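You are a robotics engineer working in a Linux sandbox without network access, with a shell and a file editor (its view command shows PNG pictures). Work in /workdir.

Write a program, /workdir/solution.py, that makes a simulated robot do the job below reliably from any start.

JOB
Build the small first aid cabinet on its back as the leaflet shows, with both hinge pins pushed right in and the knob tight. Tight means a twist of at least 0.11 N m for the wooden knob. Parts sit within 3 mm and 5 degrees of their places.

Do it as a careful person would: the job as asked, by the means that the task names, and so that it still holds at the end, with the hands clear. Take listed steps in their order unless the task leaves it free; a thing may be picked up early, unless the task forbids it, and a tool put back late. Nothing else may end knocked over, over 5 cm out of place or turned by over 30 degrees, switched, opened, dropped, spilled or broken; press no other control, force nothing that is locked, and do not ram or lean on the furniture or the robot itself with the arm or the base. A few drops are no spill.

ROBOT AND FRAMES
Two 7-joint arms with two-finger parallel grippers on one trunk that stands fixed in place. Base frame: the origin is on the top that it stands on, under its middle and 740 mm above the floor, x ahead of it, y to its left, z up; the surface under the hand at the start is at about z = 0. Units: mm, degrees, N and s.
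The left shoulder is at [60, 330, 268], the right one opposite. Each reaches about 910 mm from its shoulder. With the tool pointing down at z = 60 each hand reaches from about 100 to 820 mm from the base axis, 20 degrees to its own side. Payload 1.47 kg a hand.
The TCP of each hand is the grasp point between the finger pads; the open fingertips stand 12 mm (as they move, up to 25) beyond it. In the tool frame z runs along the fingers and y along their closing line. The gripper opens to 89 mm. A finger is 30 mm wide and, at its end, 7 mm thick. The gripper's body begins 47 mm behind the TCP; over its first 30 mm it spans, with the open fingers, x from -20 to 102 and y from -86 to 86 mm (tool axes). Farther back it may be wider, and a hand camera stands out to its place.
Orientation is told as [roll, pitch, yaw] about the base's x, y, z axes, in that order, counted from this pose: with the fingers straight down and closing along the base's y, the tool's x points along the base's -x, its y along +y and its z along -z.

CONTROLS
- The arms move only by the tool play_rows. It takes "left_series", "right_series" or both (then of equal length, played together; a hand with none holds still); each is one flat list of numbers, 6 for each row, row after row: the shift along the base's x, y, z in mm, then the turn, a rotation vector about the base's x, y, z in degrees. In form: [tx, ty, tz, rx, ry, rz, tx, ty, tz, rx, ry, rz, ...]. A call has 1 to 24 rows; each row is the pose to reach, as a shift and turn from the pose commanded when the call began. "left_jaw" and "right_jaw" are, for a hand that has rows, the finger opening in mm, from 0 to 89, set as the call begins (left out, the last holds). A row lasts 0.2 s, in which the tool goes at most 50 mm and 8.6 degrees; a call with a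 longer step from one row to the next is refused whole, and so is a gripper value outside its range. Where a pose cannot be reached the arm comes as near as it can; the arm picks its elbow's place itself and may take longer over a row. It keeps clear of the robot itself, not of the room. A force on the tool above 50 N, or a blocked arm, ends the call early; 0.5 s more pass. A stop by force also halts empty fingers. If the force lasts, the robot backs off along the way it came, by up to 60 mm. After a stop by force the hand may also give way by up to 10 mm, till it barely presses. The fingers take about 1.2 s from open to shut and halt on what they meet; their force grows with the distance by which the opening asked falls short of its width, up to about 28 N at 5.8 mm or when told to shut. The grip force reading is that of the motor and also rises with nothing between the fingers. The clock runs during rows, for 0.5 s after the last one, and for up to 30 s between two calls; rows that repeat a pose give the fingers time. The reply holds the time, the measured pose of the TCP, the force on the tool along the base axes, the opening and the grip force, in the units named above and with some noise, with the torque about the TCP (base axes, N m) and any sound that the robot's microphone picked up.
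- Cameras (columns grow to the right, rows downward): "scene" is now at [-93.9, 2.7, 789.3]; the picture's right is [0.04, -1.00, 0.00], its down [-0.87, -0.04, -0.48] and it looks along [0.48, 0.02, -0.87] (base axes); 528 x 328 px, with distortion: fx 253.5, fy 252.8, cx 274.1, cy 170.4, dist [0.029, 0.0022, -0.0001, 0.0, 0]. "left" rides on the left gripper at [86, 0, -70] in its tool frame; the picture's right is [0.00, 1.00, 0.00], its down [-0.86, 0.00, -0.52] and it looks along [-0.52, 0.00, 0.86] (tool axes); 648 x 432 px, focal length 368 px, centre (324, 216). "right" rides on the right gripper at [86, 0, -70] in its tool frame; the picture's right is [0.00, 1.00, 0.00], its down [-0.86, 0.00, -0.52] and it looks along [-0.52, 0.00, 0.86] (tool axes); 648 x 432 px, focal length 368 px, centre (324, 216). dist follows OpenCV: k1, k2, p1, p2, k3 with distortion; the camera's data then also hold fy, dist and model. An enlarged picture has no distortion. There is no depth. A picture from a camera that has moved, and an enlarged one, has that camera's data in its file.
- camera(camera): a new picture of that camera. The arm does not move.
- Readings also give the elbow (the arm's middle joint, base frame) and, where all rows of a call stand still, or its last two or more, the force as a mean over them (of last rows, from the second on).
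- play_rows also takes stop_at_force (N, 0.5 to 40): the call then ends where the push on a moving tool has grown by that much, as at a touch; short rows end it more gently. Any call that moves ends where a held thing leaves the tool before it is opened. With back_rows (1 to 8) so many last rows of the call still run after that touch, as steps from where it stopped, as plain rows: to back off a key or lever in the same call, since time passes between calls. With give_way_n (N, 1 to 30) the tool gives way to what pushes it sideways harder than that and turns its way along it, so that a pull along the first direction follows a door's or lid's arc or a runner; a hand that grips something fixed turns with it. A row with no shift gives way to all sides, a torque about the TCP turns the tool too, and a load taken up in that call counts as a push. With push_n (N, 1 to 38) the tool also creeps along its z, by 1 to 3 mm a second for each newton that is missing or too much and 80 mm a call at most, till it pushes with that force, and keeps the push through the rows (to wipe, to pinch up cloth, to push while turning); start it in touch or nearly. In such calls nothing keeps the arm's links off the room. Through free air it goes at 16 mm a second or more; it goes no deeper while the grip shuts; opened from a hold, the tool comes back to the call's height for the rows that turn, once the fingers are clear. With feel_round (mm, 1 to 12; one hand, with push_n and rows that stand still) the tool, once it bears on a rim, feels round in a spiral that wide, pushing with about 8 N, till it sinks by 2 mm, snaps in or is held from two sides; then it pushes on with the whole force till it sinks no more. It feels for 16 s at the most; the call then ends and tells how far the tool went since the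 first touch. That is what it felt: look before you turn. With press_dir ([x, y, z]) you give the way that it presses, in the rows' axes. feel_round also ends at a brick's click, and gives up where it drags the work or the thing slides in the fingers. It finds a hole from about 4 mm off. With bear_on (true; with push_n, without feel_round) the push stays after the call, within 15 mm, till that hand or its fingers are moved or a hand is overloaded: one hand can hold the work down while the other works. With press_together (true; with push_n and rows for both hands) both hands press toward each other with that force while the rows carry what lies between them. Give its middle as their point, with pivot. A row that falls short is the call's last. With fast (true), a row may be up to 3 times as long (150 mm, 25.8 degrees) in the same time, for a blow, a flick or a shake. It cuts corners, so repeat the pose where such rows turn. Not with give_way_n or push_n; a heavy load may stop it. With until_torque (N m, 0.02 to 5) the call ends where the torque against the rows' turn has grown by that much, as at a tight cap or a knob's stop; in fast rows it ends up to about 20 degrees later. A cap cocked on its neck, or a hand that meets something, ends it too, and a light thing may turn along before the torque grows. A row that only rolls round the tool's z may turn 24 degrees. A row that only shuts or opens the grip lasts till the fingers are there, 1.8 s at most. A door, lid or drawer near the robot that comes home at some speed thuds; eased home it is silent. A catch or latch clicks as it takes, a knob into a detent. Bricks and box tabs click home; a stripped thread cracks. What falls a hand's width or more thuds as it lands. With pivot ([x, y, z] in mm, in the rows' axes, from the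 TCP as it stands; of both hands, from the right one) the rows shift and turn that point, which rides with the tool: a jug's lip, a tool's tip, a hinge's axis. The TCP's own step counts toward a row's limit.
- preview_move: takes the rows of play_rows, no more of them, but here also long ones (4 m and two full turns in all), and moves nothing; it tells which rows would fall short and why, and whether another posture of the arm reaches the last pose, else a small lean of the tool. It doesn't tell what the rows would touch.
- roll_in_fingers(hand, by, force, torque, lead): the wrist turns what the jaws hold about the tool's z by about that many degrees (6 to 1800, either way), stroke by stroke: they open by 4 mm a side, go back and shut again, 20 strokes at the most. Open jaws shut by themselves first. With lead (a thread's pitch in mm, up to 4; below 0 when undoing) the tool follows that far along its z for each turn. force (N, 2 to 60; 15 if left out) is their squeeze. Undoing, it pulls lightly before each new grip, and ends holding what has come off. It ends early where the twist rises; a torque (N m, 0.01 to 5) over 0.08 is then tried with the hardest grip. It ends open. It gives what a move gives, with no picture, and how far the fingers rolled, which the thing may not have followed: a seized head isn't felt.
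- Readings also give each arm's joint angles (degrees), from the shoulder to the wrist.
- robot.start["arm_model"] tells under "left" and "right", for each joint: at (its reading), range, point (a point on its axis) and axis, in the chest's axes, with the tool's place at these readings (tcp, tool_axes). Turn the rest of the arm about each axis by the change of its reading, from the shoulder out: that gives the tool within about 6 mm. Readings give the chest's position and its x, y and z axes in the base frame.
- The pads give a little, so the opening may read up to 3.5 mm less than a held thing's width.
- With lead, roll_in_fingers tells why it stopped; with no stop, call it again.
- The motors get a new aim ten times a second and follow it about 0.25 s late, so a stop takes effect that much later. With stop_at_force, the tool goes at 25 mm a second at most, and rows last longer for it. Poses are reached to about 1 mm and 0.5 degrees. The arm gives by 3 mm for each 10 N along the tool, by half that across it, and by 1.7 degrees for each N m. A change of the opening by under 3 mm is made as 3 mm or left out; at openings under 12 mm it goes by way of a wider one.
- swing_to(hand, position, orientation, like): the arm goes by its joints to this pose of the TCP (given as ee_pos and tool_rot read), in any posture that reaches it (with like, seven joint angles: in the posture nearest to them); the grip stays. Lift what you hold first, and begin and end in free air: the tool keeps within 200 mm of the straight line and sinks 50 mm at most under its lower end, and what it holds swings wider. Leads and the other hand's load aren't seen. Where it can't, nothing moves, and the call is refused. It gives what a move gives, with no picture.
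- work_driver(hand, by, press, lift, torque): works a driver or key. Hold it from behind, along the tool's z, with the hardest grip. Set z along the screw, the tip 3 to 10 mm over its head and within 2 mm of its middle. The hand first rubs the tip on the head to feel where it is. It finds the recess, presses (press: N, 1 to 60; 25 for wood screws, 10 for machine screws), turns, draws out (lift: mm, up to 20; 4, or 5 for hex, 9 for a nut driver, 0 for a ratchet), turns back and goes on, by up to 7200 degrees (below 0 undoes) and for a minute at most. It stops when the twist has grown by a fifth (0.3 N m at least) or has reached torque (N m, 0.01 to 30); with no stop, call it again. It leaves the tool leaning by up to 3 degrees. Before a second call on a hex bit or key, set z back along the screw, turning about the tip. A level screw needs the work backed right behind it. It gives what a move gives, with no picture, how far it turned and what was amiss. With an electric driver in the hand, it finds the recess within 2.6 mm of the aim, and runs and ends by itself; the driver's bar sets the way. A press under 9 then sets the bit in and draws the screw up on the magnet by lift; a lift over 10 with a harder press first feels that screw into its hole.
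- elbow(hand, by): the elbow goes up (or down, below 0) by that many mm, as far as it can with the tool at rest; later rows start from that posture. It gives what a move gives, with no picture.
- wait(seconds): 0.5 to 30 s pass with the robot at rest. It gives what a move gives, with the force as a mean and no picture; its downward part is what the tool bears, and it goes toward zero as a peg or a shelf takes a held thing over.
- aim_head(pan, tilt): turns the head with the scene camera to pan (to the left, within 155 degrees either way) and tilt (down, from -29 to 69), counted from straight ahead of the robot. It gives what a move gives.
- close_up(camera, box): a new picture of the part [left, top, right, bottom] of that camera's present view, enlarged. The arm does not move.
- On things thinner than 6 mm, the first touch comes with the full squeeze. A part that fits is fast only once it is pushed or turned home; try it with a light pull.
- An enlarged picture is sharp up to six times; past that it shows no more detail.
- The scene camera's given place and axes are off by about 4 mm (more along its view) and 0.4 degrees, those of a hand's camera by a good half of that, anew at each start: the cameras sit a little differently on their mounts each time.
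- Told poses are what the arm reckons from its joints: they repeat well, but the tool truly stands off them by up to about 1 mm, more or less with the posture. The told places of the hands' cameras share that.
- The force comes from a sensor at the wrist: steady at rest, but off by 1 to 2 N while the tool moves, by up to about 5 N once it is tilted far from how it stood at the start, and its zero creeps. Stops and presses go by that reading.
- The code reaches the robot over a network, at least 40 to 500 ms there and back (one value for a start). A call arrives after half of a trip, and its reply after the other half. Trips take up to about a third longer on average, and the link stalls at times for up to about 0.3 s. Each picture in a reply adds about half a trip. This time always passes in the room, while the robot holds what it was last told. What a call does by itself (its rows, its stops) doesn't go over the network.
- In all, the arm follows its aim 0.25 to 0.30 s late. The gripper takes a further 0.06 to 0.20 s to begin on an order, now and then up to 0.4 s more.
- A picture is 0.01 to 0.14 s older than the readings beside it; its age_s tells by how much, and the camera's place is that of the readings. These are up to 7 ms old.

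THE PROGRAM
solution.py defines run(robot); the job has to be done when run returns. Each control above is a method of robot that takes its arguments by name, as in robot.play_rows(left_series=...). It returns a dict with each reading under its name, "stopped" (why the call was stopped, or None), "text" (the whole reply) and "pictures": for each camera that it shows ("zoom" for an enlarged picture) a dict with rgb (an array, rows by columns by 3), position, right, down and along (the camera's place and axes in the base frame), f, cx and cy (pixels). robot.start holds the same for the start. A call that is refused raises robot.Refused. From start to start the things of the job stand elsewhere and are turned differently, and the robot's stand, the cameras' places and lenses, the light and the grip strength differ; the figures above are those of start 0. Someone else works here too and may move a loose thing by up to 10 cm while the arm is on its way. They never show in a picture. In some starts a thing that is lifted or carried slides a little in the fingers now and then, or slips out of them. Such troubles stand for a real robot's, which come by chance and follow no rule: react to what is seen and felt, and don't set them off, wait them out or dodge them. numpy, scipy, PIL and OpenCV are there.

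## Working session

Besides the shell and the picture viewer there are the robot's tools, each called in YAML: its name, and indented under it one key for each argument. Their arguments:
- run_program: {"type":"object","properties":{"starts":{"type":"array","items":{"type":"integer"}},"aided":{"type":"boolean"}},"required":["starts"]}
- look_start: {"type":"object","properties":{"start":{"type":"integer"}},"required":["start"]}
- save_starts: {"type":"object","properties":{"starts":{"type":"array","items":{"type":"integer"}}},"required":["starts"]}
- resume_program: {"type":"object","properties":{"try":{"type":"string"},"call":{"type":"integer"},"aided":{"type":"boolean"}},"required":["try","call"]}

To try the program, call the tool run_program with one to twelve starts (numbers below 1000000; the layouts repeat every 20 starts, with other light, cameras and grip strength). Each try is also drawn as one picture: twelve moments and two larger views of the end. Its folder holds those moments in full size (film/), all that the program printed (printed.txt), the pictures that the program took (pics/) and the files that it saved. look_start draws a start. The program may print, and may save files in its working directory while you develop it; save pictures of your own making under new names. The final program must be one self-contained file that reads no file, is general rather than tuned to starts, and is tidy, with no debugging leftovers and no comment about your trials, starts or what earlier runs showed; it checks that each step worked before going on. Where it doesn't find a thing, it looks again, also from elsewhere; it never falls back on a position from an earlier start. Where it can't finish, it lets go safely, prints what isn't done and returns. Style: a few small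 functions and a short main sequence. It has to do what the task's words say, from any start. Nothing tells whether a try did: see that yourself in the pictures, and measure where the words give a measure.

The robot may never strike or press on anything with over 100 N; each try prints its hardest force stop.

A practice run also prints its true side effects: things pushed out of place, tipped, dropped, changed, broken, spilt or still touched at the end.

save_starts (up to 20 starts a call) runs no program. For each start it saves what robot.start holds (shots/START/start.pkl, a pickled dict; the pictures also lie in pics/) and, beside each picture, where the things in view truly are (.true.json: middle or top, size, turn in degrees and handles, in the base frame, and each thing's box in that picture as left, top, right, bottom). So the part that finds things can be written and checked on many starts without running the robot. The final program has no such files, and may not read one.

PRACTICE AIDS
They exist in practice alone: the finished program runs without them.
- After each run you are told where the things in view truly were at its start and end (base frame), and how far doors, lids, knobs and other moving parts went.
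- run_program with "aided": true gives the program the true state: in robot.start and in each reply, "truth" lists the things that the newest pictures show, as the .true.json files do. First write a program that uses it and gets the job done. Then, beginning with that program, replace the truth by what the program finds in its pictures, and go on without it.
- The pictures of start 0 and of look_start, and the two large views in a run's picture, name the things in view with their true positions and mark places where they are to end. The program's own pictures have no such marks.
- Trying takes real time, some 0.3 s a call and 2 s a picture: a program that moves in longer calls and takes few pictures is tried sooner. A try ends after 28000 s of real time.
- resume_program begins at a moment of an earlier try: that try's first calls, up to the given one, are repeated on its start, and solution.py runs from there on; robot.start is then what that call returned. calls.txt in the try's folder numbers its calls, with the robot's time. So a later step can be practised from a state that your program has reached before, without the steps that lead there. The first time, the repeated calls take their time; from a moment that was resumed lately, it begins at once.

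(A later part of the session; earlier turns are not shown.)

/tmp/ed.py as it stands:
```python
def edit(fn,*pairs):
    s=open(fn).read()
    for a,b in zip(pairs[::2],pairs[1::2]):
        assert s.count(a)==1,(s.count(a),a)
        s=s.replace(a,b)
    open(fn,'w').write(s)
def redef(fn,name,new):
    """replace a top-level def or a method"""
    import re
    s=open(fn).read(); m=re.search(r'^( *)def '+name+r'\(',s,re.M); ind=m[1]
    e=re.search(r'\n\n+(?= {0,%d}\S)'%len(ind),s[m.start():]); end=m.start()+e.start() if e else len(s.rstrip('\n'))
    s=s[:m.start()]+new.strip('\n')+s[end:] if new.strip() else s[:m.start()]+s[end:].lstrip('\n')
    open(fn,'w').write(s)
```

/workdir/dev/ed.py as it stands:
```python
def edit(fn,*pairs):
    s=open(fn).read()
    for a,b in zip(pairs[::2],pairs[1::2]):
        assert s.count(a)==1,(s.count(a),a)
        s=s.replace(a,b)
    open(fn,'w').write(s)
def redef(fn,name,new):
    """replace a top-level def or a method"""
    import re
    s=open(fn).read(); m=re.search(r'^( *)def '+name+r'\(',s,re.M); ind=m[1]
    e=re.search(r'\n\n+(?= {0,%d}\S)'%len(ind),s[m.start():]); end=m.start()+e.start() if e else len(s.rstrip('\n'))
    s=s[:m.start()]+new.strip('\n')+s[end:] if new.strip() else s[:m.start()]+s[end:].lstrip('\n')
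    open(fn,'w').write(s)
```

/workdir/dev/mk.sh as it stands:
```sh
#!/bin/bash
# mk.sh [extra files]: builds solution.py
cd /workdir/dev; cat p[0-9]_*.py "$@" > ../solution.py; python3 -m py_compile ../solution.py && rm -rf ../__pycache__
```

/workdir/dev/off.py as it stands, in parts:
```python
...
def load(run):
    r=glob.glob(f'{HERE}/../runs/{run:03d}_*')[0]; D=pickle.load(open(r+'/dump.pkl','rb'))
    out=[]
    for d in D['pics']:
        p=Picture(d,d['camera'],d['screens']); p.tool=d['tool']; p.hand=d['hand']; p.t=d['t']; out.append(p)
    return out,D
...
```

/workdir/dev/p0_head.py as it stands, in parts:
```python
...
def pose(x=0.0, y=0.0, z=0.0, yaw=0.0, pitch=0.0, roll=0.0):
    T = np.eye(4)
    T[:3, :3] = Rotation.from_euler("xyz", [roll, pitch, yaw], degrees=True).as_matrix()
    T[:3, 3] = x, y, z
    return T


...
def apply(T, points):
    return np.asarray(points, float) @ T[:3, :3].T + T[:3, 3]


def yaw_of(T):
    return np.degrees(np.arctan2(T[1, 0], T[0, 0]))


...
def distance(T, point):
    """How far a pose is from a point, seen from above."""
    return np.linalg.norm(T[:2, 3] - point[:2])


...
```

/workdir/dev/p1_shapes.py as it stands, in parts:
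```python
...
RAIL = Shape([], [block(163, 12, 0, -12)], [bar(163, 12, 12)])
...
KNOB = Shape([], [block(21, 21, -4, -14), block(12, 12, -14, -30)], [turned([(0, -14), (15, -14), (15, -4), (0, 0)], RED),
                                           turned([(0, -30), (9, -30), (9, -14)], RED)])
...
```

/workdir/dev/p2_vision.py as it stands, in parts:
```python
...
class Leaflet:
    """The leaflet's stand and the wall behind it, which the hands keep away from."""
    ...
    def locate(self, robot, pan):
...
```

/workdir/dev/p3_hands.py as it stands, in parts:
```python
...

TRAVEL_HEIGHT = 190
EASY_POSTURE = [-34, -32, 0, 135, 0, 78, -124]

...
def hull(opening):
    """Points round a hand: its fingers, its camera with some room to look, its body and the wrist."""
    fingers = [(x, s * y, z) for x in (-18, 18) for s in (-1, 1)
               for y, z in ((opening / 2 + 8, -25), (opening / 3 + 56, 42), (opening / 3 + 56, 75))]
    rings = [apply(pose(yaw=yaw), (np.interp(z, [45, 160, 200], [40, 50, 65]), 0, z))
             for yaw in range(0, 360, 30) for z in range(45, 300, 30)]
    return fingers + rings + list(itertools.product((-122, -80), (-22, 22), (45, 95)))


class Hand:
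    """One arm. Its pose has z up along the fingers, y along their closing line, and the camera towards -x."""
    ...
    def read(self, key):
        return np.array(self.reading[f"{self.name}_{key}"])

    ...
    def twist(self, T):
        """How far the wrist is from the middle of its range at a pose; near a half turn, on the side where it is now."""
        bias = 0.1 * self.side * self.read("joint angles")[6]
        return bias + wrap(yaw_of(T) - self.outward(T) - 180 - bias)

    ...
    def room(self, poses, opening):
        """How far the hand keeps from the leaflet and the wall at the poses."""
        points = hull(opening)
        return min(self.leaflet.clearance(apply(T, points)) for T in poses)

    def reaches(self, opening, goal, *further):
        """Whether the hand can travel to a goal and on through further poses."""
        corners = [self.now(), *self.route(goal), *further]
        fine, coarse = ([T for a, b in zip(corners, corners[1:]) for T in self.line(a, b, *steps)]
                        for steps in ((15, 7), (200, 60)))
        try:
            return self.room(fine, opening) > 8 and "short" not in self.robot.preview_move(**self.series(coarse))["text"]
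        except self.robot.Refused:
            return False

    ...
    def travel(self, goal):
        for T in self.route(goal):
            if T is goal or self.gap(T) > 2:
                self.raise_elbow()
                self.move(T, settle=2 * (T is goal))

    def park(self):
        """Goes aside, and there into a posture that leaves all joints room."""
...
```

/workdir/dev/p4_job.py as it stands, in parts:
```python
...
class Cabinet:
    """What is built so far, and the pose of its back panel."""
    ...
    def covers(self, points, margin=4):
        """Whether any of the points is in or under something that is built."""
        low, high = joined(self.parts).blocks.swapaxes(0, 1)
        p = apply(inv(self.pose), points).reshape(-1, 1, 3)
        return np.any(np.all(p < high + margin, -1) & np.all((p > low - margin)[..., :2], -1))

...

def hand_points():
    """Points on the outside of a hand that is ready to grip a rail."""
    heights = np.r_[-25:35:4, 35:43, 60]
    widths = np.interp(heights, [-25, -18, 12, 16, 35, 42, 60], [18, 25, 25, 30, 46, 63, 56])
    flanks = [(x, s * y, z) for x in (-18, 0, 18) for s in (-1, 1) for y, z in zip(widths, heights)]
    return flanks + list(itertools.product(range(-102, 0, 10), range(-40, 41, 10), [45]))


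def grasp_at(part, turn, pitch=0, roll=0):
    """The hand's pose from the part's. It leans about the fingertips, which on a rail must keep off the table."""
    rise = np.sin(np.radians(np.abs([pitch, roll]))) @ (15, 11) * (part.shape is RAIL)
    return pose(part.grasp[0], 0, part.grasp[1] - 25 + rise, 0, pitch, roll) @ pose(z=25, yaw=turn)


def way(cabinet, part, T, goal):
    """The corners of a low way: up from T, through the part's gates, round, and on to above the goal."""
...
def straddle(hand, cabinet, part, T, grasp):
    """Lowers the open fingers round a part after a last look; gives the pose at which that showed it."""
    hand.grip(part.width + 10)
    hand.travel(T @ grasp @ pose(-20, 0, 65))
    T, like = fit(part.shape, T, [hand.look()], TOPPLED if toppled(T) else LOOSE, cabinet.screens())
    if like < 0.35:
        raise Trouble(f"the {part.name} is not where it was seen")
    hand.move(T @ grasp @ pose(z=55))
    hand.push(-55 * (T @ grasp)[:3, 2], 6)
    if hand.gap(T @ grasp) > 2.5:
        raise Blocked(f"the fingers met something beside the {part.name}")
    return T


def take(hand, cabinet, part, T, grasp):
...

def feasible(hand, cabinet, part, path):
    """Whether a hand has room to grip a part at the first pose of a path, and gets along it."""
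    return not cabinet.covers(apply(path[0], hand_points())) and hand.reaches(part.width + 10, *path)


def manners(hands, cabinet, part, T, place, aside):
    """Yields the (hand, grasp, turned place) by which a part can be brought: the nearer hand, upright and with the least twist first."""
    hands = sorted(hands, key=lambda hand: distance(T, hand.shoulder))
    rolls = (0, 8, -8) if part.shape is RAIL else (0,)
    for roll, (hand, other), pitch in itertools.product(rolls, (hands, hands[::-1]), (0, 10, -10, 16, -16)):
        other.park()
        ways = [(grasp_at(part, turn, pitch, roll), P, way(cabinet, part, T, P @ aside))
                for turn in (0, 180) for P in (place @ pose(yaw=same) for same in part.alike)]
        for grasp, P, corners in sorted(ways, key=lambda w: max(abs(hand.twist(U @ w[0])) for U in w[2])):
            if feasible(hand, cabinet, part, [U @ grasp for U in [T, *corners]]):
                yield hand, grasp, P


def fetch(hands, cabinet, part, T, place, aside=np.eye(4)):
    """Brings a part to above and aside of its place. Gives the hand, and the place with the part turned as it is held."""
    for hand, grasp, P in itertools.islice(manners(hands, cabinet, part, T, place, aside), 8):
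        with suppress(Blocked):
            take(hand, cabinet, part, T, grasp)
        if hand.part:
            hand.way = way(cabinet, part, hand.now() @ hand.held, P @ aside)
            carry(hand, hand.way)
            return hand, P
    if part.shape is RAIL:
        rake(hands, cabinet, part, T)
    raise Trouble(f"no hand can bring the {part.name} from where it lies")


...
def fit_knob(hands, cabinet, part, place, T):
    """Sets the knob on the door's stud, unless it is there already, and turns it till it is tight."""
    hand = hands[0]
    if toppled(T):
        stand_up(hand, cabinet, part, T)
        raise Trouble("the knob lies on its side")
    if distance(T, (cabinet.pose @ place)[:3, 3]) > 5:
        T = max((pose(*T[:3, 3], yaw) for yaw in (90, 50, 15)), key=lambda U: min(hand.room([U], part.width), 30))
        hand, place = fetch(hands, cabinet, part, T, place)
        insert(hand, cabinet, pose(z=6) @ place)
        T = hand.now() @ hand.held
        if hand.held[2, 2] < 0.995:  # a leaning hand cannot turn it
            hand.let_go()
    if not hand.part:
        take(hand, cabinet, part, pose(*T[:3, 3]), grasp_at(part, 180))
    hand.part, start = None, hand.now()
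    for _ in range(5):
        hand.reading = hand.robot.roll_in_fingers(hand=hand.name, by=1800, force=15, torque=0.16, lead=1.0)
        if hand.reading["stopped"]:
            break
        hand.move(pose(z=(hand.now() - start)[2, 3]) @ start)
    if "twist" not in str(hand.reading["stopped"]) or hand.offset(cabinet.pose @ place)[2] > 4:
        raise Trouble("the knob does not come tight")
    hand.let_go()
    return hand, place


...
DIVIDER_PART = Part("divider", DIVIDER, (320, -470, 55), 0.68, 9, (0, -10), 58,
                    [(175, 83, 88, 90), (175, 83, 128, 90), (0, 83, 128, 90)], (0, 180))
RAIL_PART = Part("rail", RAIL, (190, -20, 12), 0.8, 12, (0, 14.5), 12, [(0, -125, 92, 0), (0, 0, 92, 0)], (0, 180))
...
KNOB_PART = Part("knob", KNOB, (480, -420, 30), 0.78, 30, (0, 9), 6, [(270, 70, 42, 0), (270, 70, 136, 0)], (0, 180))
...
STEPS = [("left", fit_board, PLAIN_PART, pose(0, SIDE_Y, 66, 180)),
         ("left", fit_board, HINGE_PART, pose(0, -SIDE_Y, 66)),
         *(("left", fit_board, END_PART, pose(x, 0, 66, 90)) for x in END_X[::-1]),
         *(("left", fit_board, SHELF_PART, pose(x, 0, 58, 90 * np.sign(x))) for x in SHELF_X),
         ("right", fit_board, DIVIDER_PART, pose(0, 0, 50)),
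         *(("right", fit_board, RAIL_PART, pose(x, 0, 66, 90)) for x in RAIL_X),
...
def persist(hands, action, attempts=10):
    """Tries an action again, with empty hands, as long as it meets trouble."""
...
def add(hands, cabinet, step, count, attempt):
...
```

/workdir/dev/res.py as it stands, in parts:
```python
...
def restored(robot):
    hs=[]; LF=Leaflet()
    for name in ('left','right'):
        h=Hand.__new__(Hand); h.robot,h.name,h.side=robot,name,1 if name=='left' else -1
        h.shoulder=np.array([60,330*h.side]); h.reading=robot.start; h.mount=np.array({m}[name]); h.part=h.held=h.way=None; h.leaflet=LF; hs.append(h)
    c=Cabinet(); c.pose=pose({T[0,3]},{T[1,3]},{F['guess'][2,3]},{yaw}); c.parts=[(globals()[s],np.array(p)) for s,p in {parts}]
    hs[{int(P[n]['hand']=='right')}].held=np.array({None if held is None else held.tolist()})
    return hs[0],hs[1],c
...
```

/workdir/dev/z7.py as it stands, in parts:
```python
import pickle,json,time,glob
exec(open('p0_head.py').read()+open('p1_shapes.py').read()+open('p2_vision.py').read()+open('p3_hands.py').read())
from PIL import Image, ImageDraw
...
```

```bash
cd /workdir/dev; cat > /tmp/e.py <<'E'
from ed import *
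edit('p3_hands.py','its camera with some room to look,','its camera,','(-122, -80)','(-104, -70)',
'''    def reaches(self, opening, goal, *further):''','''    def reaches(self, opening, goal, *further):''',
'self.room(fine, opening) > 8','self.room(fine, opening) > ROOM',
'TRAVEL_HEIGHT = 190\n','TRAVEL_HEIGHT, ROOM = 190, 8\n')
edit('p4_job.py','hand.travel(T @ grasp @ pose(-20, 0, 65))','hand.travel(T @ grasp @ LAST_LOOK)',
'''def hand_points():''','''LAST_LOOK = pose(-20, 0, 65)


def hand_points():''')
redef('p4_job.py','feasible','''def feasible(hand, cabinet, part, path):
    """Whether a hand has room to grip a part at the first pose of a path, and gets along it."""
    opening = part.width + 10
    return (not cabinet.covers(apply(path[0], hand_points())) and hand.room([path[0] @ LAST_LOOK], opening) > ROOM
            and hand.reaches(opening, *path))
''')
E
PYTHONPATH=/tmp python3 /tmp/e.py; ./mk.sh devtools.py; cat > z9.py <<'E'
import glob
exec(''.join(open(f).read() for f in sorted(glob.glob('p[0-9]_*.py'))))
class RB:
    Refused=KeyError
    def preview_move(s,**k): return {'text':''}
L=Leaflet(); L.foot=np.array([530,19,0.])
h=Hand.__new__(Hand); h.robot,h.name,h.side,h.leaflet=RB(),'right',-1,L; h.shoulder=np.array([60,-330]); h.part=None
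h.reading={'right_ee_pos':[480,-420,232],'right_tool_rot':[0,21,-90],'right_joint angles':[0,0,0,0,0,0,-120]}
h.park=lambda:None
cab=Cabinet(); cab.pose=pose(385,20,12,-90); cab.parts+=[(s[2].shape,s[3]) for s in STEPS[:-3]]
print('y\\x ',*[f'{x:9d}' for x in range(480,730,30)])
for y in list(range(-215,-330,-15))+[-360,-400,-450,-550]:
    row=[]
    for x in range(480,730,30):
        T=max((pose(x,y,30,yaw) for yaw in (90, 50, 15)), key=lambda U: min(h.room([U], 30), 30))
        m=next(manners((h,h),cab,KNOB_PART,T,STEPS[-1][3],np.eye(4)),None)
        if m is None: row.append('        -')
        else:
            G=T@m[1]; row.append(f'{yaw_of(G):5.0f}/{np.degrees(np.arccos(min(G[2,2],1))):2.0f} ')
    print(y,*row)
E
python3 z9.py
```

```text
y\x        480       510       540       570       600       630       660       690       720
-215    15/ 0     50/ 0          -         -         -         -         -         -         -
-230  -130/ 0     50/ 0     90/ 0     90/10          -    90/10     90/10          -         -
-245   -90/ 0    -90/ 0     50/ 0     90/ 0     50/ 0     90/10     90/10          -         -
-260   -90/ 0    -90/ 0     50/ 0     90/ 0     90/ 0     50/ 0     90/10          -         -
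-275   -90/ 0    -90/ 0    -90/ 0     90/ 0     90/ 0     90/ 0     50/ 0          -         -
-290   -90/ 0    -90/ 0    -90/ 0     90/ 0     90/ 0     90/ 0          -         -         -
-305   -90/ 0    -90/ 0    -90/ 0    -90/ 0     90/ 0     90/ 0     15/ 0     15/10          -
-320   -90/ 0    -90/ 0    -90/ 0    -90/ 0     90/ 0     90/ 0     15/ 0     15/10          -
-360   -90/ 0    -90/ 0    -90/ 0    -90/ 0    -90/ 0    -90/ 0     15/ 0     15/10          -
-400   -90/ 0    -90/ 0    -90/ 0    -90/ 0    -90/ 0    -90/ 0     15/ 0     15/10          -
-450    90/ 0     90/ 0     90/ 0     90/ 0     90/ 0     90/ 0     15/ 0     15/10          -
-550    90/ 0     90/ 0     90/ 0     90/ 0     90/ 0     90/ 0     15/ 0     15/10          -
```

```bash
cd /workdir/dev; cat > /tmp/e.py <<'E'
from ed import *
edit('p3_hands.py','TRAVEL_HEIGHT, ROOM = 190, 8\n','TRAVEL_HEIGHT, ROOM = 190, 14\n')
edit('p4_job.py','''        T = max((pose(*T[:3, 3], yaw) for yaw in (90, 50, 15)), key=lambda U: min(hand.room([U], part.width), 30))
''','',
'[(175, 83, 88, 90), (175, 83, 128, 90), (0, 83, 128, 90)]','[(175, 72, 88, 90), (175, 72, 128, 90), (0, 72, 128, 90)]',
'''    for hand, grasp, P in itertools.islice(manners(hands, cabinet, part, T, place, aside), 8):
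        with suppress(Blocked):
            take(hand, cabinet, part, T, grasp)
''','''    for hand, lie, grasp, P in itertools.islice(manners(hands, cabinet, part, T, place, aside), 8):
        with suppress(Blocked):
            take(hand, cabinet, part, lie, grasp)
''')
redef('p4_job.py','manners','''def manners(hands, cabinet, part, T, place, aside):
    """Yields the (hand, part's pose, grasp, turned place) by which a part can be brought:
    the nearer hand, upright and with the least twist first."""
    hands = sorted(hands, key=lambda hand: distance(T, hand.shoulder))
    rolls = (0, 8, -8) if part.shape is RAIL else (0,)
    lies = [pose(*T[:3, 3], yaw) for yaw in (90, 50, 15)] if part.shape is KNOB else [T]
    for roll, (hand, other), pitch, lie in itertools.product(rolls, (hands, hands[::-1]), (0, 10, -10, 16, -16), lies):
        other.park()
        ways = [(grasp_at(part, turn, pitch, roll), P, way(cabinet, part, lie, P @ aside))
                for turn in (0, 180) for P in (place @ pose(yaw=same) for same in part.alike)]
        for grasp, P, corners in sorted(ways, key=lambda w: max(abs(hand.twist(U @ w[0])) for U in w[2])):
            if feasible(hand, cabinet, part, [U @ grasp for U in [lie, *corners]]):
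                yield hand, lie, grasp, P
''')
edit('z9.py',"T=max((pose(x,y,30,yaw) for yaw in (90, 50, 15)), key=lambda U: min(h.room([U], 30), 30))","T=pose(x,y,30)","G=T@m[1]","G=m[1]@m[2]")
E
PYTHONPATH=/tmp python3 /tmp/e.py; ./mk.sh devtools.py; python3 z9.py
```

```text
y\x        480       510       540       570       600       630       660       690       720
-215    90/ 0     50/ 0          -         -         -         -         -         -         -
-230   -90/ 0    -90/ 0     90/ 0     90/16     90/16     90/16          -         -         -
-245   -90/ 0    -90/ 0    -90/ 0     50/ 0     90/10     90/10          -         -         -
-260   -90/ 0    -90/ 0    -90/ 0     90/ 0     90/ 0     90/ 0     50/10          -         -
-275   -90/ 0    -90/ 0    -90/ 0     90/ 0     90/ 0     90/ 0     50/ 0          -         -
-290   -90/ 0    -90/ 0    -90/ 0     90/ 0     90/ 0     90/ 0     50/ 0          -         -
-305   -90/ 0    -90/ 0    -90/ 0     90/ 0     90/ 0     90/ 0     50/ 0     15/10          -
-320   -90/ 0    -90/ 0    -90/ 0    -90/ 0     90/ 0     90/ 0     50/ 0     15/10          -
-360   -90/ 0    -90/ 0    -90/ 0    -90/ 0    -90/ 0    -90/ 0     50/ 0     15/10          -
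-400   -90/ 0    -90/ 0    -90/ 0    -90/ 0    -90/ 0    -90/ 0     50/ 0     15/10          -
-450    90/ 0     90/ 0     90/ 0     90/ 0     90/ 0     90/ 0     50/ 0     15/10          -
-550    90/ 0     90/ 0     90/ 0     90/ 0     90/ 0     90/ 0     50/ 0     15/10          -
```

```bash
cd /workdir/dev; python3 res.py 45 110 137; cat > x7.py <<'E'

def _run(robot):
    left,right,cabinet=restored(robot); hands=(right,left)
    persist(hands, lambda attempt: right.leaflet.locate(robot, 0))
    persist(hands, lambda attempt: add(hands, cabinet, STEPS[-1], 1, attempt+1), 4)
    right.park()
E
./mk.sh devtools.py state.py x7.py
```

```text
14 ['PANEL', 'PLAIN_SIDE', 'HINGE_SIDE', 'END_BOARD', 'END_BOARD', 'SHELF', 'SHELF', 'DIVIDER', 'RAIL', 'RAIL', 'RAIL', 'DOOR', 'PIN', 'PIN'] 1347.2 None
```

resume_program:
  try: "runs/044_start110"
  call: 741
  aided: true

```text
start 110: the program ran to its end; ended at 1684 s after 80 calls; force stops 0; side effects: none; picture: runs/051_start110/film.png
truly, at the start (base frame, mm): cabinet back panel middle [385.0, 20.0, 6.0], turned -90.0 degrees; hinge side middle [365.0, 252.0, 47.0], turned 180.0 degrees; plain side middle [365.0, 201.0, 41.0], turned 180.0 degrees; end board middle [366.0, 421.0, 46.0], turned -90.0 degrees; grooved shelf middle [365.0, 333.0, 42.0], turned -90.0 degrees; end board middle [365.0, 377.0, 46.0], turned -90.0 degrees; grooved shelf middle [365.0, 289.0, 42.0], turned -90.0 degrees; divider middle [355.0, -451.0, 30.0], turned -28.0 degrees; guard rail middle [191.0, 158.0, 6.0], turned -6.0 degrees; guard rail middle [156.0, -40.0, 6.0], turned 22.0 degrees; guard rail middle [224.0, -36.0, 6.0], turned -4.0 degrees; glazed cabinet door middle [360.0, -238.0, 30.0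], turned 180.0 degrees; hinge pin middle [231.0, -386.0, 13.0], turned -118.0 degrees; hinge pin middle [271.0, -407.0, 13.0], turned -118.0 degrees; wooden knob middle [577.0, -288.0, 15.0], turned -128.0 degrees; leaflet middle [622.0, 19.0, 133.0], turned -90.0 degrees
truly, at the end (base frame, mm): cabinet back panel middle [385.0, 20.0, 6.0], turned -90.0 degrees; hinge side middle [295.0, 20.0, 46.0], turned -90.0 degrees; plain side middle [468.0, 20.0, 40.0], turned 90.0 degrees; end board middle [385.0, -106.0, 45.0], turned -90.0 degrees; grooved shelf middle [386.0, -22.0, 41.0], turned 90.0 degrees; end board middle [386.0, 146.0, 45.0], turned -90.0 degrees; grooved shelf middle [386.0, 62.0, 41.0], turned -90.0 degrees; divider middle [386.0, 21.0, 37.0], turned 90.0 degrees; guard rail middle [385.0, 36.0, 72.0], turned 90.0 degrees; guard rail middle [385.0, 120.0, 72.0], turned -90.0 degrees; guard rail middle [385.0, -48.0, 72.0], turned -90.0 degrees; glazed cabinet door middle [379.0, 20.0, 90.0], turned -90.0 degrees; wooden knob middle [457.0, 20.0, 105.0], turned -43.0 degrees; red knob middle [305.0, 565.0, 16.0], turned -90.0 degrees; pin block middle [306.0, -425.0, 8.0], turned -117.0 degrees; short glazing bead middle [415.0, 560.0, 9.0], turned -90.0 degrees
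end 1682.7 9 pics
```

```bash
cd /workdir/dev; W=200 ./lg 51 110 0 2000 | grep -v -E "offset|cand|INHAND|ROOM right 1 " | cut -c1-200 | head -90
```

```text
 0.0 LEAFLET [532 20 0]
 1390.9 r n=1 {'right_jaw': 89.0} goal [310.5 -501. 300.2 0.2 0.4 -89.8] err [-0. -0. 0. -0. 0. -0.] F [-0.2 -0.1 -0.2] M [0.03 -0.01 0.] w 89.0 q7 -120.2 
 1394.7 r n=14 goal [386.23 41.1 409.95 -0. 21. -90.] err [-0.82 0.17 -0.36 -0.26 -0.2 -0.09] F [0.4 -0.5 0.5] M [0.05 0.05 0.01] w 89.0 q7 -57.3 
 1397.2 r n=3 goal [386.23 41.1 409.95 0. 21. -90.] err [0.65 -0.03 -0.01 -0.16 0. -0.09] F [0.4 -0.5 0.5] M [0.04 0.06 0.03] w 89.0 q7 -57.7 
 1397.2 PIC 0 right [386.2 40.5 409.7 -0.2 21. -90.1]
 1397.2 >> find right knob
 1401.8 r n=1 {'right_jaw': 89.0} goal [386.2 40.5 409.7 -0.2 21. -90.1] err [-0.04 -0. 0.09 0. 0. -0.] F [0.3 -0.6 0.7] M [0.04 0.04 0.02] w 89.0 q7 -57.7 
 1406.8 r n=13 goal [481.59 -419.54 232.65 0. 21. -90.] err [0.24 -0.59 -0.72 0.26 -0.2 0.09] F [0. -0.5 0.1] M [0.06 0.01 0.] w 89.0 q7 -119.9 
 1408.2 r n=3 goal [481.59 -419.54 232.65 0. 21. -90.] err [-0.59 0.71 0.04 -0.26 0.2 -0.09] F [0.4 -0.6 0.6] M [0.05 0.07 0.02] w 89.0 q7 -119.8 
 1408.2 PIC 1 right [482.3 -419. 232.9 -0.3 21.2 -90.1]
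 1412.6 r n=13 goal [480.46 -421.59 232.65 0. 21. -180.] err [0.08 -0.09 -0.03 0.2 -0.2 0.] F [-1. 0.1 0.] M [-0.02 -0.11 -0.01] w 89.0 q7 -29.4 
 1415.1 r n=3 goal [480.46 -421.59 232.65 0. 21. -180.] err [0.32 -0.29 0.17 0.16 0.2 0.09] F [-1.1 0. 0.4] M [0. -0.11 0.] w 89.0 q7 -29.9 
 1415.1 PIC 2 right [480.1 -421.3 232.7 0.2 21.2 -179.9]
 1420.6 r n=13 goal [481.59 -529.54 232.65 0. 21. -90.] err [-0.03 0.21 0.25 -0.33 -0.3 -0.19] F [0.2 -0.5 0.5] M [0.04 0.04 0.01] w 89.0 q7 -129.0 
 1422.0 r n=3 goal [481.59 -529.54 232.65 0. 21. -90.] err [0.07 0.21 0.29 0.1 0.2 -0.] F [0. -0.6 0.7] M [0.04 0.01 0.] w 89.0 q7 -129.6 
 1422.0 PIC 3 right [481.8 -529.7 232.9 0.1 21.2 -90.]
 1425.0 r n=6 goal [481.59 -309.54 232.65 0. 21. -90.] err [-0.37 -0.29 0.02 0.1 0.1 -0.] F [0. -0.1 0.3] M [0. 0.02 0.01] w 89.0 q7 -108.9 
 1426.4 r n=3 goal [481.59 -309.54 232.65 0. 21. -90.] err [-0.19 0.71 -0.45 0.1 -0.3 0.] F [0. -0.6 0.6] M [0.05 0.01 0.] w 89.0 q7 -108.6 
 1426.4 PIC 4 right [482.3 -309.2 232.3 0.1 20.7 -90.]
 1426.4 ROOM right 93 11.6 [655. -265. 39. 0. 0. 90.]
 1426.4 no reach right [655.08 -264.7 39.04 0. 0. 90.]
 1426.4 ROOM right 119 11.6 [655. -265. 39. 0. 0. 90.]
 1426.4 no reach right [655.08 -264.7 39.04 0. 0. 90.]
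 1426.4 ROOM right 99 12.5 [655. -265. 53. 0. 0. 50.]
 1426.4 no reach right [655.08 -264.7 39.04 0. 0. 50.]
 1426.4 ROOM right 125 12.5 [655. -265. 53. 0. 0. 50.]
 1426.4 no reach right [655.08 -264.7 39.04 0. 0. 50.]
 1426.4 ROOM right 94 17.6 [655. -269. 190. 0. -10. 90.]
 1426.4 >> take right knob
 1430.2 r n=1 {'right_jaw': 40.0} goal [482.3 -309.2 232.3 0.1 20.7 -90.] err [0.09 0. 0.04 -0. 0. -0.] F [-0.1 -0.6 0.3] M [0.07 -0.01 0.] w 40.0 q7 -108.6 
 1435.5 r n=22 goal [623.08 -301.74 197.83 0.02 -4.31 123.33] err [-0.15 0.57 0.38 -0.2 0.21 0.27] F [0. -0.4 0.2] M [0.06 0.01 0.] w 40.0 q7 61.9 
 1437.2 r n=5 goal [655.08 -300.02 190. 0. -10. 90.] err [0.2 -0.42 -0.75 0.07 -0. -0.2] F [-0.3 -0.2 0.3] M [0.03 -0.03 -0.01] w 40.0 q7 90.1 
 1439.0 r n=5 goal [655.08 -300.02 99.2 0. -10. 90.] err [0.01 0.78 -0.1 0.08 -0. -0.1] F [-0.1 -0.3 0.] M [0.05 0. 0.] w 40.0 q7 88.7 
 1439.0 PIC 5 right [654.3 -300. 99.1 0.1 -10. 89.9]
 1439.0 FIT straddle KNOB pic 5 moved [-0.69 0.99 0.06 -0. 0. 0.] like 0.96 -> [654.09 -265.38 30.1 -0. 0. 90.]
 1440.8 r n=3 goal [654.09 -279.28 92.88 -0. -10. 90.] err [0.2 -0.01 0.69 0.1 -0. -0.] F [0.1 -0.5 0.2] M [0.06 0.02 0.01] w 40.0 q7 91.6 
 1444.2 r n=13 touch=6 goal [654.1 -269.65 39.44 0.1 -10. 90.] err [0.14 -0.5 -0.06 -0. 0. -0.] F [0. -0.5 0.] M [0.05 0.02 0.01] w 40.0 q7 92.1 
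 1445.8 r n=1 {'right_jaw': 0.0} goal [654.09 -269.73 38.72 -0. -10. 90.] err [-0.08 0.39 -0.01 -0.02 -0. -0.1] F [0.1 -0.4 0.2] M [0.04 0.04 0.01] w 29.4 q7 92.1 
 1447.8 r n=6 touch=15 goal [653.7 -269.8 63.35 -0. -10. 89.9] err [0.01 0. 0.05 -0. 0. -0.] F [0.2 -0.5 -0.2] M [0.08 0.04 0.] w 29.4 q7 92.1 
 1454.1 r n=23 touch=4 goal [522.29 -258.94 63.37 0. -10. 90.01] err [-0.51 0.19 -0.79 -0. 0. -0.01] F [0. -0.3 0.1] M [0.05 0.01 0.01] w 29.4 q7 88.3 
 1457.7 r n=12 touch=4 goal [456.59 -253.51 63.35 0. -10. 90.07] err [0.53 -0.61 0.06 0.06 0. 0.32] F [-0.2 -0.5 0.] M [0.06 -0.02 0.] w 29.4 q7 84.2 
 1463.7 r n=17 touch=4 goal [456.59 -253.51 157.35 0. -10. 90.07] err [-0.32 0.59 0.41 -0.13 0. -0.17] F [0.1 -0.3 0.2] M [0.02 0.04 -0.01] w 29.4 q7 85.0 
 1469.0 r n=17 touch=4 goal [461. -249.09 157.35 0. -10. -179.93] err [-0.88 0.41 0.2 0.09 -0.1 -0.07] F [0.3 -0.2 0.] M [0.04 0.06 -0.01] w 29.4 q7 9.8 
 1476.3 r n=23 touch=4 goal [461.5 -120.22 157.38 0.05 -10.05 -179.97] err [0.37 -0.32 0.36 -0.42 -0.05 0.16] F [0.2 0. -0.1] M [0.01 0.03 0.01] w 29.4 q7 26.7 
 1482.5 r n=23 touch=4 goal [461.17 9.18 157.39 -0.03 -10.01 -179.92] err [-0.13 -0.12 -0.58 0.14 -0.09 0.02] F [0.3 0. -0.3] M [0. 0.05 0.] w 29.4 q7 44.1 
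 1484.0 r n=3 touch=4 goal [461.17 20.91 157.35 0. -10. -179.93] err [0.26 -0.19 0.51 0.11 -0.1 0.03] F [0.1 -0.2 -0.1] M [0.02 0.04 0.] w 29.4 q7 45.4 
 1484.0 >> insert right
 1485.0 r n=1 {'right_jaw': 0.0} goal [461. 21.1 157.9 0.1 -10.1 -179.9] err [0.12 0.1 0.08 0. -0. -0.] F [0.3 -0.2 0.] M [0.03 0.06 0.] w 29.4 q7 45.4 
 1486.8 r n=5 goal [483.96 21.05 162.02 0.1 -10.1 -179.9] err [-0.39 -0.35 -0.25 0. -0. -0.] F [0. 0.1 0.] M [-0.01 0. 0.] w 29.4 q7 44.6 
 1486.8 PIC 6 right [484.3 21.4 161.7 0.1 -10.1 -179.9]
 1486.8 FIT refit joined pic 6 moved [0.1 0.35 -0.15 -0.04 0.03 0.12] like 0.43 -> [386.61 20.72 12.6 -0.04 0.03 -89.81]
 1489.0 r n=5 goal [461.54 16.97 161.71 0. -10. -179.81] err [-0.05 0.47 0.1 0.08 -0.1 -0.08] F [0.7 0. -0.2] M [0. 0.11 0.] w 29.4 q7 44.7 
 1492.6 r n=16 touch=2 goal [461.6 16.5 135.34 0.1 -10.1 -179.9] err [0.89 -0.59 4.98 0.1 0.5 -0.] F [0.3 0. 0.4] M [-0.02 0.06 0.] w 29.4 q7 45.2 STOP14 by as much as was asked; the commanded pose no
 1495.3 r n=9 touch=2 goal [461.35 20.97 135.38 0. -10. -179.81] err [0.22 -0.04 -0.23 -0.3 -0.2 0.01] F [0.8 0.2 -0.1] M [-0.02 0.13 0.01] w 29.4 q7 45.1 
 1495.3 PROBE right knob True 1 [0.28 -0.08 -0.04]
 1496.5 r n=2 touch=8 goal [461.1 21. 130.37 -0.3 -10.2 -179.8] err [0.4 0.08 3.92 -0.1 0.1 0.] F [0.8 0. 0.] M [0.02 0.11 0.] w 29.4 q7 45.1 STOP2 by as much as was asked; the commanded pose now lies
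 1497.9 r n=1 {'right_jaw': 37.4} goal [461.4 20.9 134.3 -0.4 -10.1 -179.8] err [0.08 0. -0.12 0.08 0. -0.1] F [0.7 -0.1 -0.3] M [0.02 0.12 0.] w 37.1 q7 45.2 
 1499.9 r n=6 goal [461.3 20.9 194.2 -0.3 -10.1 -179.9] err [0.82 -0.2 0.06 0. -0. 0.] F [0.5 -0.5 0.1] M [0.07 0.07 -0.02] w 37.1 q7 44.3 
 1499.9 >> take right knob
 1501.5 r n=1 {'right_jaw': 40.0} goal [460.5 21.1 194.4 -0.3 -10.1 -179.9] err [-0.12 0. -0.08 0. -0. 0.] F [0.4 -0.4 0.2] M [0.06 0.05 -0.02] w 40.3 q7 44.3 
 1504.2 r n=2 goal [477.14 20.94 200.67 0. 0. 180.] err [-0.16 0.04 0.63 -0.3 0.2 0.1] F [-0.3 -0.2 0.6] M [0.01 -0.04 0.] w 40.3 q7 40.5 
 1505.6 r n=3 goal [477.14 20.94 200.67 0. 0. 180.] err [-0.46 -0.36 -0.37 0.2 -0.3 0.2] F [0. -0.1 0.1] M [0. 0.02 0.] w 40.3 q7 40.6 
 1505.6 PIC 7 right [477.6 21.3 200.3 0.2 -0.3 -179.8]
 1505.6 FIT straddle KNOB pic 7 moved [0.08 0.45 0.07 0. -0. -0.] like 0.97 -> [457.22 21.39 126.75 0. -0. -0.]
 1507.3 r n=3 goal [457.22 21.39 190.75 -0. 0. 180.] err [0.32 0.49 -0.25 0.2 0.2 -0.3] F [-0.1 -0.2 0.] M [0.03 0. -0.01] w 40.3 q7 42.8 
 1510.7 r n=13 touch=6 goal [456.9 20.9 135.5 0.2 0.2 179.7] err [-0.2 -0.4 0. 0. -0. -0.1] F [0.1 -0.3 0.1] M [0.04 0.03 0.] w 40.3 q7 43.2 
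 1512.3 r n=1 {'right_jaw': 0.0} goal [457.22 21.39 135.75 -0. 0. 180.] err [-0.08 0.19 -0.05 -0.3 0.2 0.2] F [0.4 -0.6 0.3] M [0.08 0.01 0.01] w 29.4 q7 42.2 
 1575.5 ROLL None [456.2, 20.7, 132.5] 44.5 ['fingers rolled: 1020.0']
 1580.3 r n=20 goal [457.3 21.2 132.5 -0.3 0.2 -179.8] err [0.2 -0.4 -0.4 0.1 0.1 0.1] F [-0.2 -0.2 0.1] M [0.04 -0.01 0.01] w 44.5 q7 44.4 
 1644.1 ROLL None [456.8, 21.2, 129.0] 44.5 ['fingers rolled: 1020.0']
 1649.0 r n=20 goal [457.3 21.2 129. -0.3 0.2 -179.8] err [0. 0.3 0.1 -0. -0.2 0.1] F [0.1 -0.1 0.2] M [0.03 0.04 0.] w 44.5 q7 44.4 
 1664.9 ROLL the twist at the wrist rose to the torque asked for [457.1, 20.8, 128.5] 44.2 ['fingers rolled: 80.0']
 1666.3 r n=1 {'right_jaw': 52.2} goal [457.1 20.8 128.5 0.1 -0.5 59.] err [-0. 0. -0. -0. 0. -0.] F [-0.1 0.1 0.1] M [-0.02 0. 0.01] w 51.8 q7 161.3 
 1668.1 r n=5 goal [457.1 20.8 188.5 0.1 -0.5 59.] err [-0.4 -0.12 -0.2 -0. 0. -0.] F [-0.1 0.3 0.] M [-0.05 0. -0.01] w 51.8 q7 161.6 
 1668.1 >> check right knob
 1669.5 r n=1 {'right_jaw': 60.0} goal [457. 20.4 188.3 0.1 -0.5 59.] err [0.05 -0.09 -0.1 -0. 0. -0.] F [-0.1 0.3 -0.1] M [-0.05 0.01 -0.01] w 60.2 q7 161.6 
 1671.1 r n=4 goal [405.67 51.3 208.3 0.1 -0.5 59.] err [0.27 0.13 0.19 -0. 0. -0.] F [0.2 0.1 -0.2] M [-0.02 0.04 0.] w 60.2 q7 168.5 
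 1671.1 PIC 8 right [405.7 51.6 208.5 0.1 -0.5 59.]
 1671.1 FIT refit joined pic 8 moved [0.41 -0.52 -0.06 0.02 -0.01 0.17] like 0.56 -> [386.09 20.31 12.69 0.02 -0.01 -89.64]
 1671.1 FIT check KNOB pic 8 moved [-0.38 0.15 0.59 -0. -0.01 0.] like 0.85 -> [456.97 20.6 121.34 -0. -0.01 -179.64]
 1671.1 LIKE KNOB 8 0.90
 1676.8 r n=22 goal [337.78 -339.86 273.44 0.03 -0.15 -151.26] err [-0.02 0.63 0.26 -0.23 0.35 0.06] F [0. 0. 0.1] M [-0.01 0.03 0.] w 60.2 q7 -2.8 
 1679.4 r n=9 goal [310. -500. 300. 0. 0. -90.] err [-0.1 -0.3 0.2 0.5 -0.1 0.] F [-0.4 -0.2 -0.2] M [0.02 -0.04 0.] w 60.2 q7 -72.8 
 1682.7 r n=3 goal [310. -500. 300. 0. 0. -90.] err [0.6 0. 0.2 0.2 0.1 -0.1] F [-0.1 -0.2 0.] M [0.04 0.01 0.] w 60.2 q7 -111.9 
```

```bash
cd /workdir/dev; python3 ok.py 43; python3 ok.py 45; python3 ok.py 40
```

```text
043_start32 missing [] worst [('wooden knob', [2.1, -0.4, -0.0]), ('glazed cabinet door', [1.5, -1.0, 0.0])] pins [1.5, 1.2] tilt 0
043_start34 missing [] worst [('hinge pin', [1.6, 1.4, -0.0]), ('wooden knob', [1.4, 1.5, -0.0])] pins [1.6, 0.6] tilt 0
043_start35 missing [] worst [('wooden knob', [1.9, -0.3, -0.0]), ('glazed cabinet door', [1.4, -0.9, 0.0])] pins [1.5, 1.3] tilt 0
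043_start36 missing [] worst [('glazed cabinet door', [1.7, 0.1, -0.0]), ('divider', [0.9, 1.1, -0.0])] pins [1.0, -0.0] tilt 0
043_start37 missing [] worst [('hinge pin', [-1.0, 0.8, 0.0]), ('hinge side', [-1.1, -0.1, -0.0])] pins [0.1, -1.0] tilt 0
043_start38 missing [] worst [('glazed cabinet door', [1.5, 0.1, 0.0]), ('wooden knob', [1.0, 0.8, -0.0])] pins [0.2, -0.5] tilt 0
043_start39 missing [] worst [('wooden knob', [2.0, 1.5, 0.0]), ('glazed cabinet door', [1.9, 1.0, -0.0])] pins [0.7, 0.5] tilt 0
043_start40 missing [] worst [('glazed cabinet door', [1.2, -1.9, 0.0]), ('wooden knob', [1.7, -1.4, -0.0])] pins [1.0, -0.1] tilt 0
043_start41 missing [] worst [('guard rail', [-1.0, 0.4, 0.0]), ('hinge pin', [1.0, 0.3, 0.0])] pins [1.0, -0.4] tilt 0
043_start42 missing [] worst [('hinge pin', [1.5, -0.5, -0.1]), ('wooden knob', [1.1, -1.1, 0.0])] pins [1.5, 0.2] tilt 0
045_start110 missing [] worst [('glazed cabinet door', [1.0, -1.1, -0.0]), ('wooden knob', [1.3, -0.6, 0.0])] pins [0.8, -0.2] tilt 0
045_start111 missing [] worst [('wooden knob', [1.8, 0.8, -0.0]), ('glazed cabinet door', [1.5, 0.1, 0.0])] pins [0.4, 1.0] tilt 0
040_start16 missing [] worst [('hinge pin', [1.4, -1.8, -0.2]), ('wooden knob', [0.3, -2.3, 0.1])] pins [1.4, 0.2] tilt 2
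040_start20 missing [('wooden knob', 0)] worst [('hinge pin', [-6.1, -0.2, 8.0]), ('hinge pin', [1.2, -3.0, -0.0])] pins [1.2, -6.1] tilt 3
040_start25 missing [] worst [('plain side', [-1.2, 1.0, -0.0]), ('guard rail', [-1.0, 1.0, 0.0])] pins [0.3, -0.7] tilt 0
040_start27 missing [] worst [('hinge pin', [-0.8, 1.6, 0.1]), ('end board', [-0.2, 1.6, 0.0])] pins [0.7, -0.8] tilt 0
040_start28 missing [] worst [('glazed cabinet door', [0.0, 2.0, 0.0]), ('grooved shelf', [-1.0, 1.3, 0.0])] pins [0.4, -0.6] tilt 0
040_start29 missing [] worst [('glazed cabinet door', [-1.2, -1.0, 0.0]), ('divider', [-1.0, -1.0, 0.0])] pins [-1.0, -1.1] tilt 0
040_start30 missing [] worst [('glazed cabinet door', [0.1, -2.1, -0.0]), ('hinge pin', [-0.2, -1.7, 0.1])] pins [0.8, -0.2] tilt 0
040_start31 missing [('wooden knob', 0)] worst [('glazed cabinet door', [-0.4, -1.0, 0.0]), ('guard rail', [0.7, 0.3, 0.0])] pins [-0.0, 0.2] tilt 1
040_start32 missing [('guard rail', 1), ('guard rail', 2), ('glazed cabinet door', 0), ('hinge pin', 0), ('hinge pin', 1), ('wooden knob', 0)] worst [('guard rail', [-0.9, 5.5, -21.1]), ('plain side', [-1.4, 0.2, 0.1])] pins [] tilt 24
040_start33 missing [] worst [('guard rail', [0.1, 2.3, 0.1]), ('hinge pin', [-0.7, 1.3, 0.1])] pins [0.2, -0.7] tilt 0
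```

```bash
cd /workdir/dev; cat > z10.py <<'E'
import pickle,glob,sys,numpy as np
rows=[]
for d in sorted(glob.glob('/workdir/runs/04[035]_start*'))+sorted(glob.glob('/workdir/runs/05[2-9]_start*')):
    try: D=pickle.load(open(d+'/dump.pkl','rb'))
    except: continue
    out=[]
    for f in [f for f in D['fits'] if f['who']=='check' and f['shape'] in('DOOR','PIN','KNOB')]:
        t=D['pics'][f['n']]['truth'] or []; R=[g for g in D['fits'] if g['who']=='refit' and g['n']<=f['n']][-1]['T'][:3,:3]
        g=lambda n:[np.array(x['centre']) for x in t if x['name']==n]
        if not g('hinge side'): out.append([np.nan]*3); continue
        c=g('hinge side')[0]; pins=[((p-c)@R) for p in g('hinge pin')]
        p0=[p[0]-128 for p in pins if abs(p[0]-128)<8]; p1=[p[0]+128 for p in pins if abs(p[0]+128)<8]
        out.append([((g('glazed cabinet door')[0]-c)@R)[0],p0[0] if p0 else np.nan,p1[0] if p1 else np.nan])
    if len(out)==4: rows.append(out); print(d[-12:],np.round(out,1).tolist())
print(np.nanmean(rows,0).round(2))
E
python3 z10.py 2>/dev/null; W=170 ./lg 43 35 0 3000 "offset None|feed|touch=3.5" | tail -32
```

```text
/040_start16 [[-0.4, nan, nan], [-1.4, 0.5, nan], [-1.3, nan, 0.1], [-0.1, 0.4, -0.8]]
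/040_start25 [[-0.5, nan, nan], [-0.4, 0.1, nan], [0.6, 0.0, 0.0], [-0.2, 0.0, -1.0]]
/040_start27 [[1.1, nan, nan], [0.0, -0.2, nan], [0.8, -0.3, 0.2], [0.6, 0.8, -0.7]]
/040_start28 [[-0.1, nan, nan], [-1.0, 0.1, nan], [-0.8, -0.0, -0.0], [0.6, 1.0, -0.0]]
/040_start29 [[-0.0, nan, nan], [0.0, 0.8, nan], [-0.5, 0.8, 0.7], [-0.4, -0.1, -0.2]]
/040_start30 [[-1.3, nan, nan], [-0.8, 0.1, nan], [0.1, 1.0, 0.0], [-0.7, 0.0, -1.0]]
/040_start33 [[0.6, nan, nan], [0.9, 1.1, nan], [0.3, 0.8, -0.1], [1.4, 0.7, -0.1]]
/043_start32 [[1.2, nan, nan], [-0.1, -0.2, nan], [0.9, -0.1, 0.4], [0.8, 0.8, 0.4]]
/043_start34 [[0.6, nan, nan], [-0.8, 0.0, nan], [-0.0, -0.1, -0.1], [-0.6, -0.0, -1.0]]
/043_start35 [[0.0, nan, nan], [0.1, 0.4, nan], [-1.0, nan, 0.2], [0.3, 0.5, 0.2]]
/043_start36 [[0.1, nan, nan], [1.5, 0.3, nan], [0.6, nan, 0.1], [1.8, 1.1, 0.1]]
/043_start37 [[0.8, nan, nan], [-0.1, 0.4, nan], [-0.3, nan, 0.2], [0.4, nan, 0.1]]
/043_start38 [[0.5, nan, nan], [0.5, -0.0, nan], [0.7, -0.2, -0.8], [1.1, -0.2, -0.9]]
/043_start39 [[0.3, nan, nan], [0.8, -0.1, nan], [0.1, -0.1, -0.1], [1.1, -0.1, nan]]
/043_start40 [[0.2, nan, nan], [-0.3, -0.8, nan], [1.6, 0.1, 0.0], [1.4, 1.2, 0.1]]
/043_start41 [[-0.7, nan, nan], [-0.6, -0.0, nan], [-0.3, nan, -0.2], [-0.0, nan, -0.2]]
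/043_start42 [[0.4, nan, nan], [-0.0, -0.5, nan], [0.4, nan, -1.0], [-0.3, 0.4, -0.9]]
045_start110 [[0.6, nan, nan], [1.1, -0.0, nan], [0.7, -0.1, -0.1], [1.3, 1.0, 0.0]]
045_start111 [[0.3, nan, nan], [0.3, 0.1, nan], [0.5, nan, 0.1], [1.0, -0.2, nan]]
[[ 0.2    nan   nan]
 [-0.02  0.11   nan]
 [ 0.17  0.15 -0.02]
 [ 0.5   0.43 -0.35]]
 1153.3 r n=4 touch=3.5 goal [278.49 -137. 104. 0.3 9.9 -92.2] err [0.69 -0.96 0.33 0.12 -0. -0.1] F [-0.1 0.8 -0.2] M [-0.13 -0.04 -0.04] w 12.2 q7 -61.0 
 1153.3 offset hinge pin [3.3 -0.38 0.35 0.39 -0.2 -0.15] feed
 1162.0 offset None [7.57 0.57 0.19 0.2 0.2 -0.18] feed
 1163.4 r n=4 touch=3.5 goal [278.19 -145. 103.9 0.2 0.2 -92.4] err [0.3 0.02 -0.4 0. -0. 0.] F [-0.2 0.8 0.] M [-0.13 -0.05 -0.02] w 0.0 q7 -51.5 
 1163.4 offset None [3.03 0.61 -0.21 0.2 0.2 -0.18] feed
 1165.1 r n=4 touch=3.5 goal [278.39 -140.3 103.5 0.2 0.2 -92.4] err [0.6 -0.17 -0.2 -0.1 -0.1 0.] F [-0.4 -1.8 0.5] M [-0.19 -0.04 -0.02] w 0.0 q7 -50.9 
 1165.1 offset None [-0.57 0.41 -0.46 0.1 0.1 -0.17] feed
 1166.5 r n=4 touch=3.5 goal [278.39 -135.9 103.3 0.1 0.1 -92.4] err [4.52 -0.4 0.31 0. -0.1 -0.1] F [-0.4 0.8 0.] M [-0.12 -0.09 -0.02] w 0.0 q7 -50.6 STOP3 by as much a
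 1166.5 offset None [-0.24 0.05 -0.22 0.1 -0. -0.27] feed
 1260.8 offset hinge pin [43.18 0.02 1.35 -0.2 0.1 0.17] feed
 1262.2 r n=4 touch=3.5 goal [292.78 225.41 104.9 0.2 0.1 -92.4] err [0.23 -0.47 -0.8 0. 0. -0.] F [0. 1.4 -0.4] M [-0.21 -0.02 -0.03] w 12.2 q7 -22.1 
 1262.2 offset hinge pin [37.87 0.49 0.55 -0.2 0.1 0.17] feed
 1263.9 r n=4 touch=3.5 goal [292.08 220.21 104.1 0.2 0.1 -92.4] err [-0.03 0.83 0.8 0. 0.1 -0.] F [-0.2 1.2 -0.3] M [-0.19 -0.05 -0.03] w 12.2 q7 -22.3 
 1263.9 offset hinge pin [32.65 -0.34 1.32 -0.2 -0. 0.17] feed
 1265.6 r n=4 touch=3.5 goal [292.68 215.21 104.9 0.2 0.2 -92.4] err [-0.19 0.01 -0.5 0. -0.1 0.] F [0. 1.2 -0.2] M [-0.2 -0.03 -0.02] w 12.2 q7 -22.5 
 1265.6 offset hinge pin [24.73 -0.35 0.85 -0.2 0.1 0.17] feed
 1267.3 r n=4 touch=3.5 goal [292.48 210.41 104.4 0.2 0.1 -92.4] err [-0.09 -0.18 -0.2 0. 0.1 -0.] F [-0.1 1.3 -0.5] M [-0.2 -0.03 -0.03] w 12.2 q7 -22.6 
 1267.3 offset hinge pin [19.93 -0.17 0.62 -0.2 -0. 0.17] feed
 1268.9 r n=4 touch=3.5 goal [292.08 205.51 104.2 0.2 0.2 -92.4] err [-0.08 -0.38 0.3 0. -0.1 0.] F [0.1 1.3 -0.2] M [-0.22 -0.04 -0.01] w 12.2 q7 -22.7 
 1268.9 offset hinge pin [15.32 0.21 0.95 -0.2 0.1 0.17] feed
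 1270.6 r n=4 touch=3.5 goal [291.48 200.61 104.5 0.2 0.1 -92.4] err [0.17 0.73 -0.2 0. 0. -0.] F [-0.3 1.1 -0.2] M [-0.19 -0.01 -0.04] w 12.2 q7 -22.9 
 1270.6 offset hinge pin [10.27 -0.52 0.75 -0.2 0.1 0.17] feed
 1272.3 r n=4 touch=3.5 goal [291.98 195.41 104.3 0.2 0.1 -92.4] err [0.02 -0.38 0. 0. 0. -0.] F [-0.5 1.4 -0.2] M [-0.22 -0.03 -0.04] w 12.2 q7 -23.1 
 1272.3 offset hinge pin [5.48 -0.15 0.75 -0.2 0.1 0.17] feed
 1273.9 r n=4 touch=3.5 goal [291.38 190.41 104.3 0.2 0.1 -92.4] err [-0.22 0.52 0.2 0. 0. -0.] F [-0.4 1.6 0.] M [-0.23 -0.05 -0.04] w 12.2 q7 -23.3 
 1273.9 offset hinge pin [0.75 -0.67 0.95 -0.2 0.1 0.17] feed
 1282.8 offset None [5.62 -0.41 -0.17 0.3 -0.1 -0.33] feed
 1284.2 r n=4 touch=3.5 goal [292.58 202.41 103.7 -0.3 0.1 -92.9] err [-0.17 -0.58 -0. 0. 0. -0.] F [0. 1.4 -0.1] M [-0.23 -0.02 -0.02] w 0.0 q7 -23.1 
 1284.2 offset None [0.18 0.17 -0.17 0.3 -0.1 -0.33] feed
 1286.0 r n=4 touch=3.5 goal [291.78 197.61 103.7 -0.3 0.1 -92.9] err [-1.21 0.16 0.4 0.1 0.3 0.] F [-0.1 2.2 -0.2] M [-0.2 -0.03 -0.02] w 0.0 q7 -23.4 STOP4 by as much a
 1286.0 offset None [-3.18 -0.04 0.08 0.2 -0.4 -0.33] feed
 1521.5 offset None [0.3 -1.2 3.3 -0.25 0.23 94.92] fit_knob
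```

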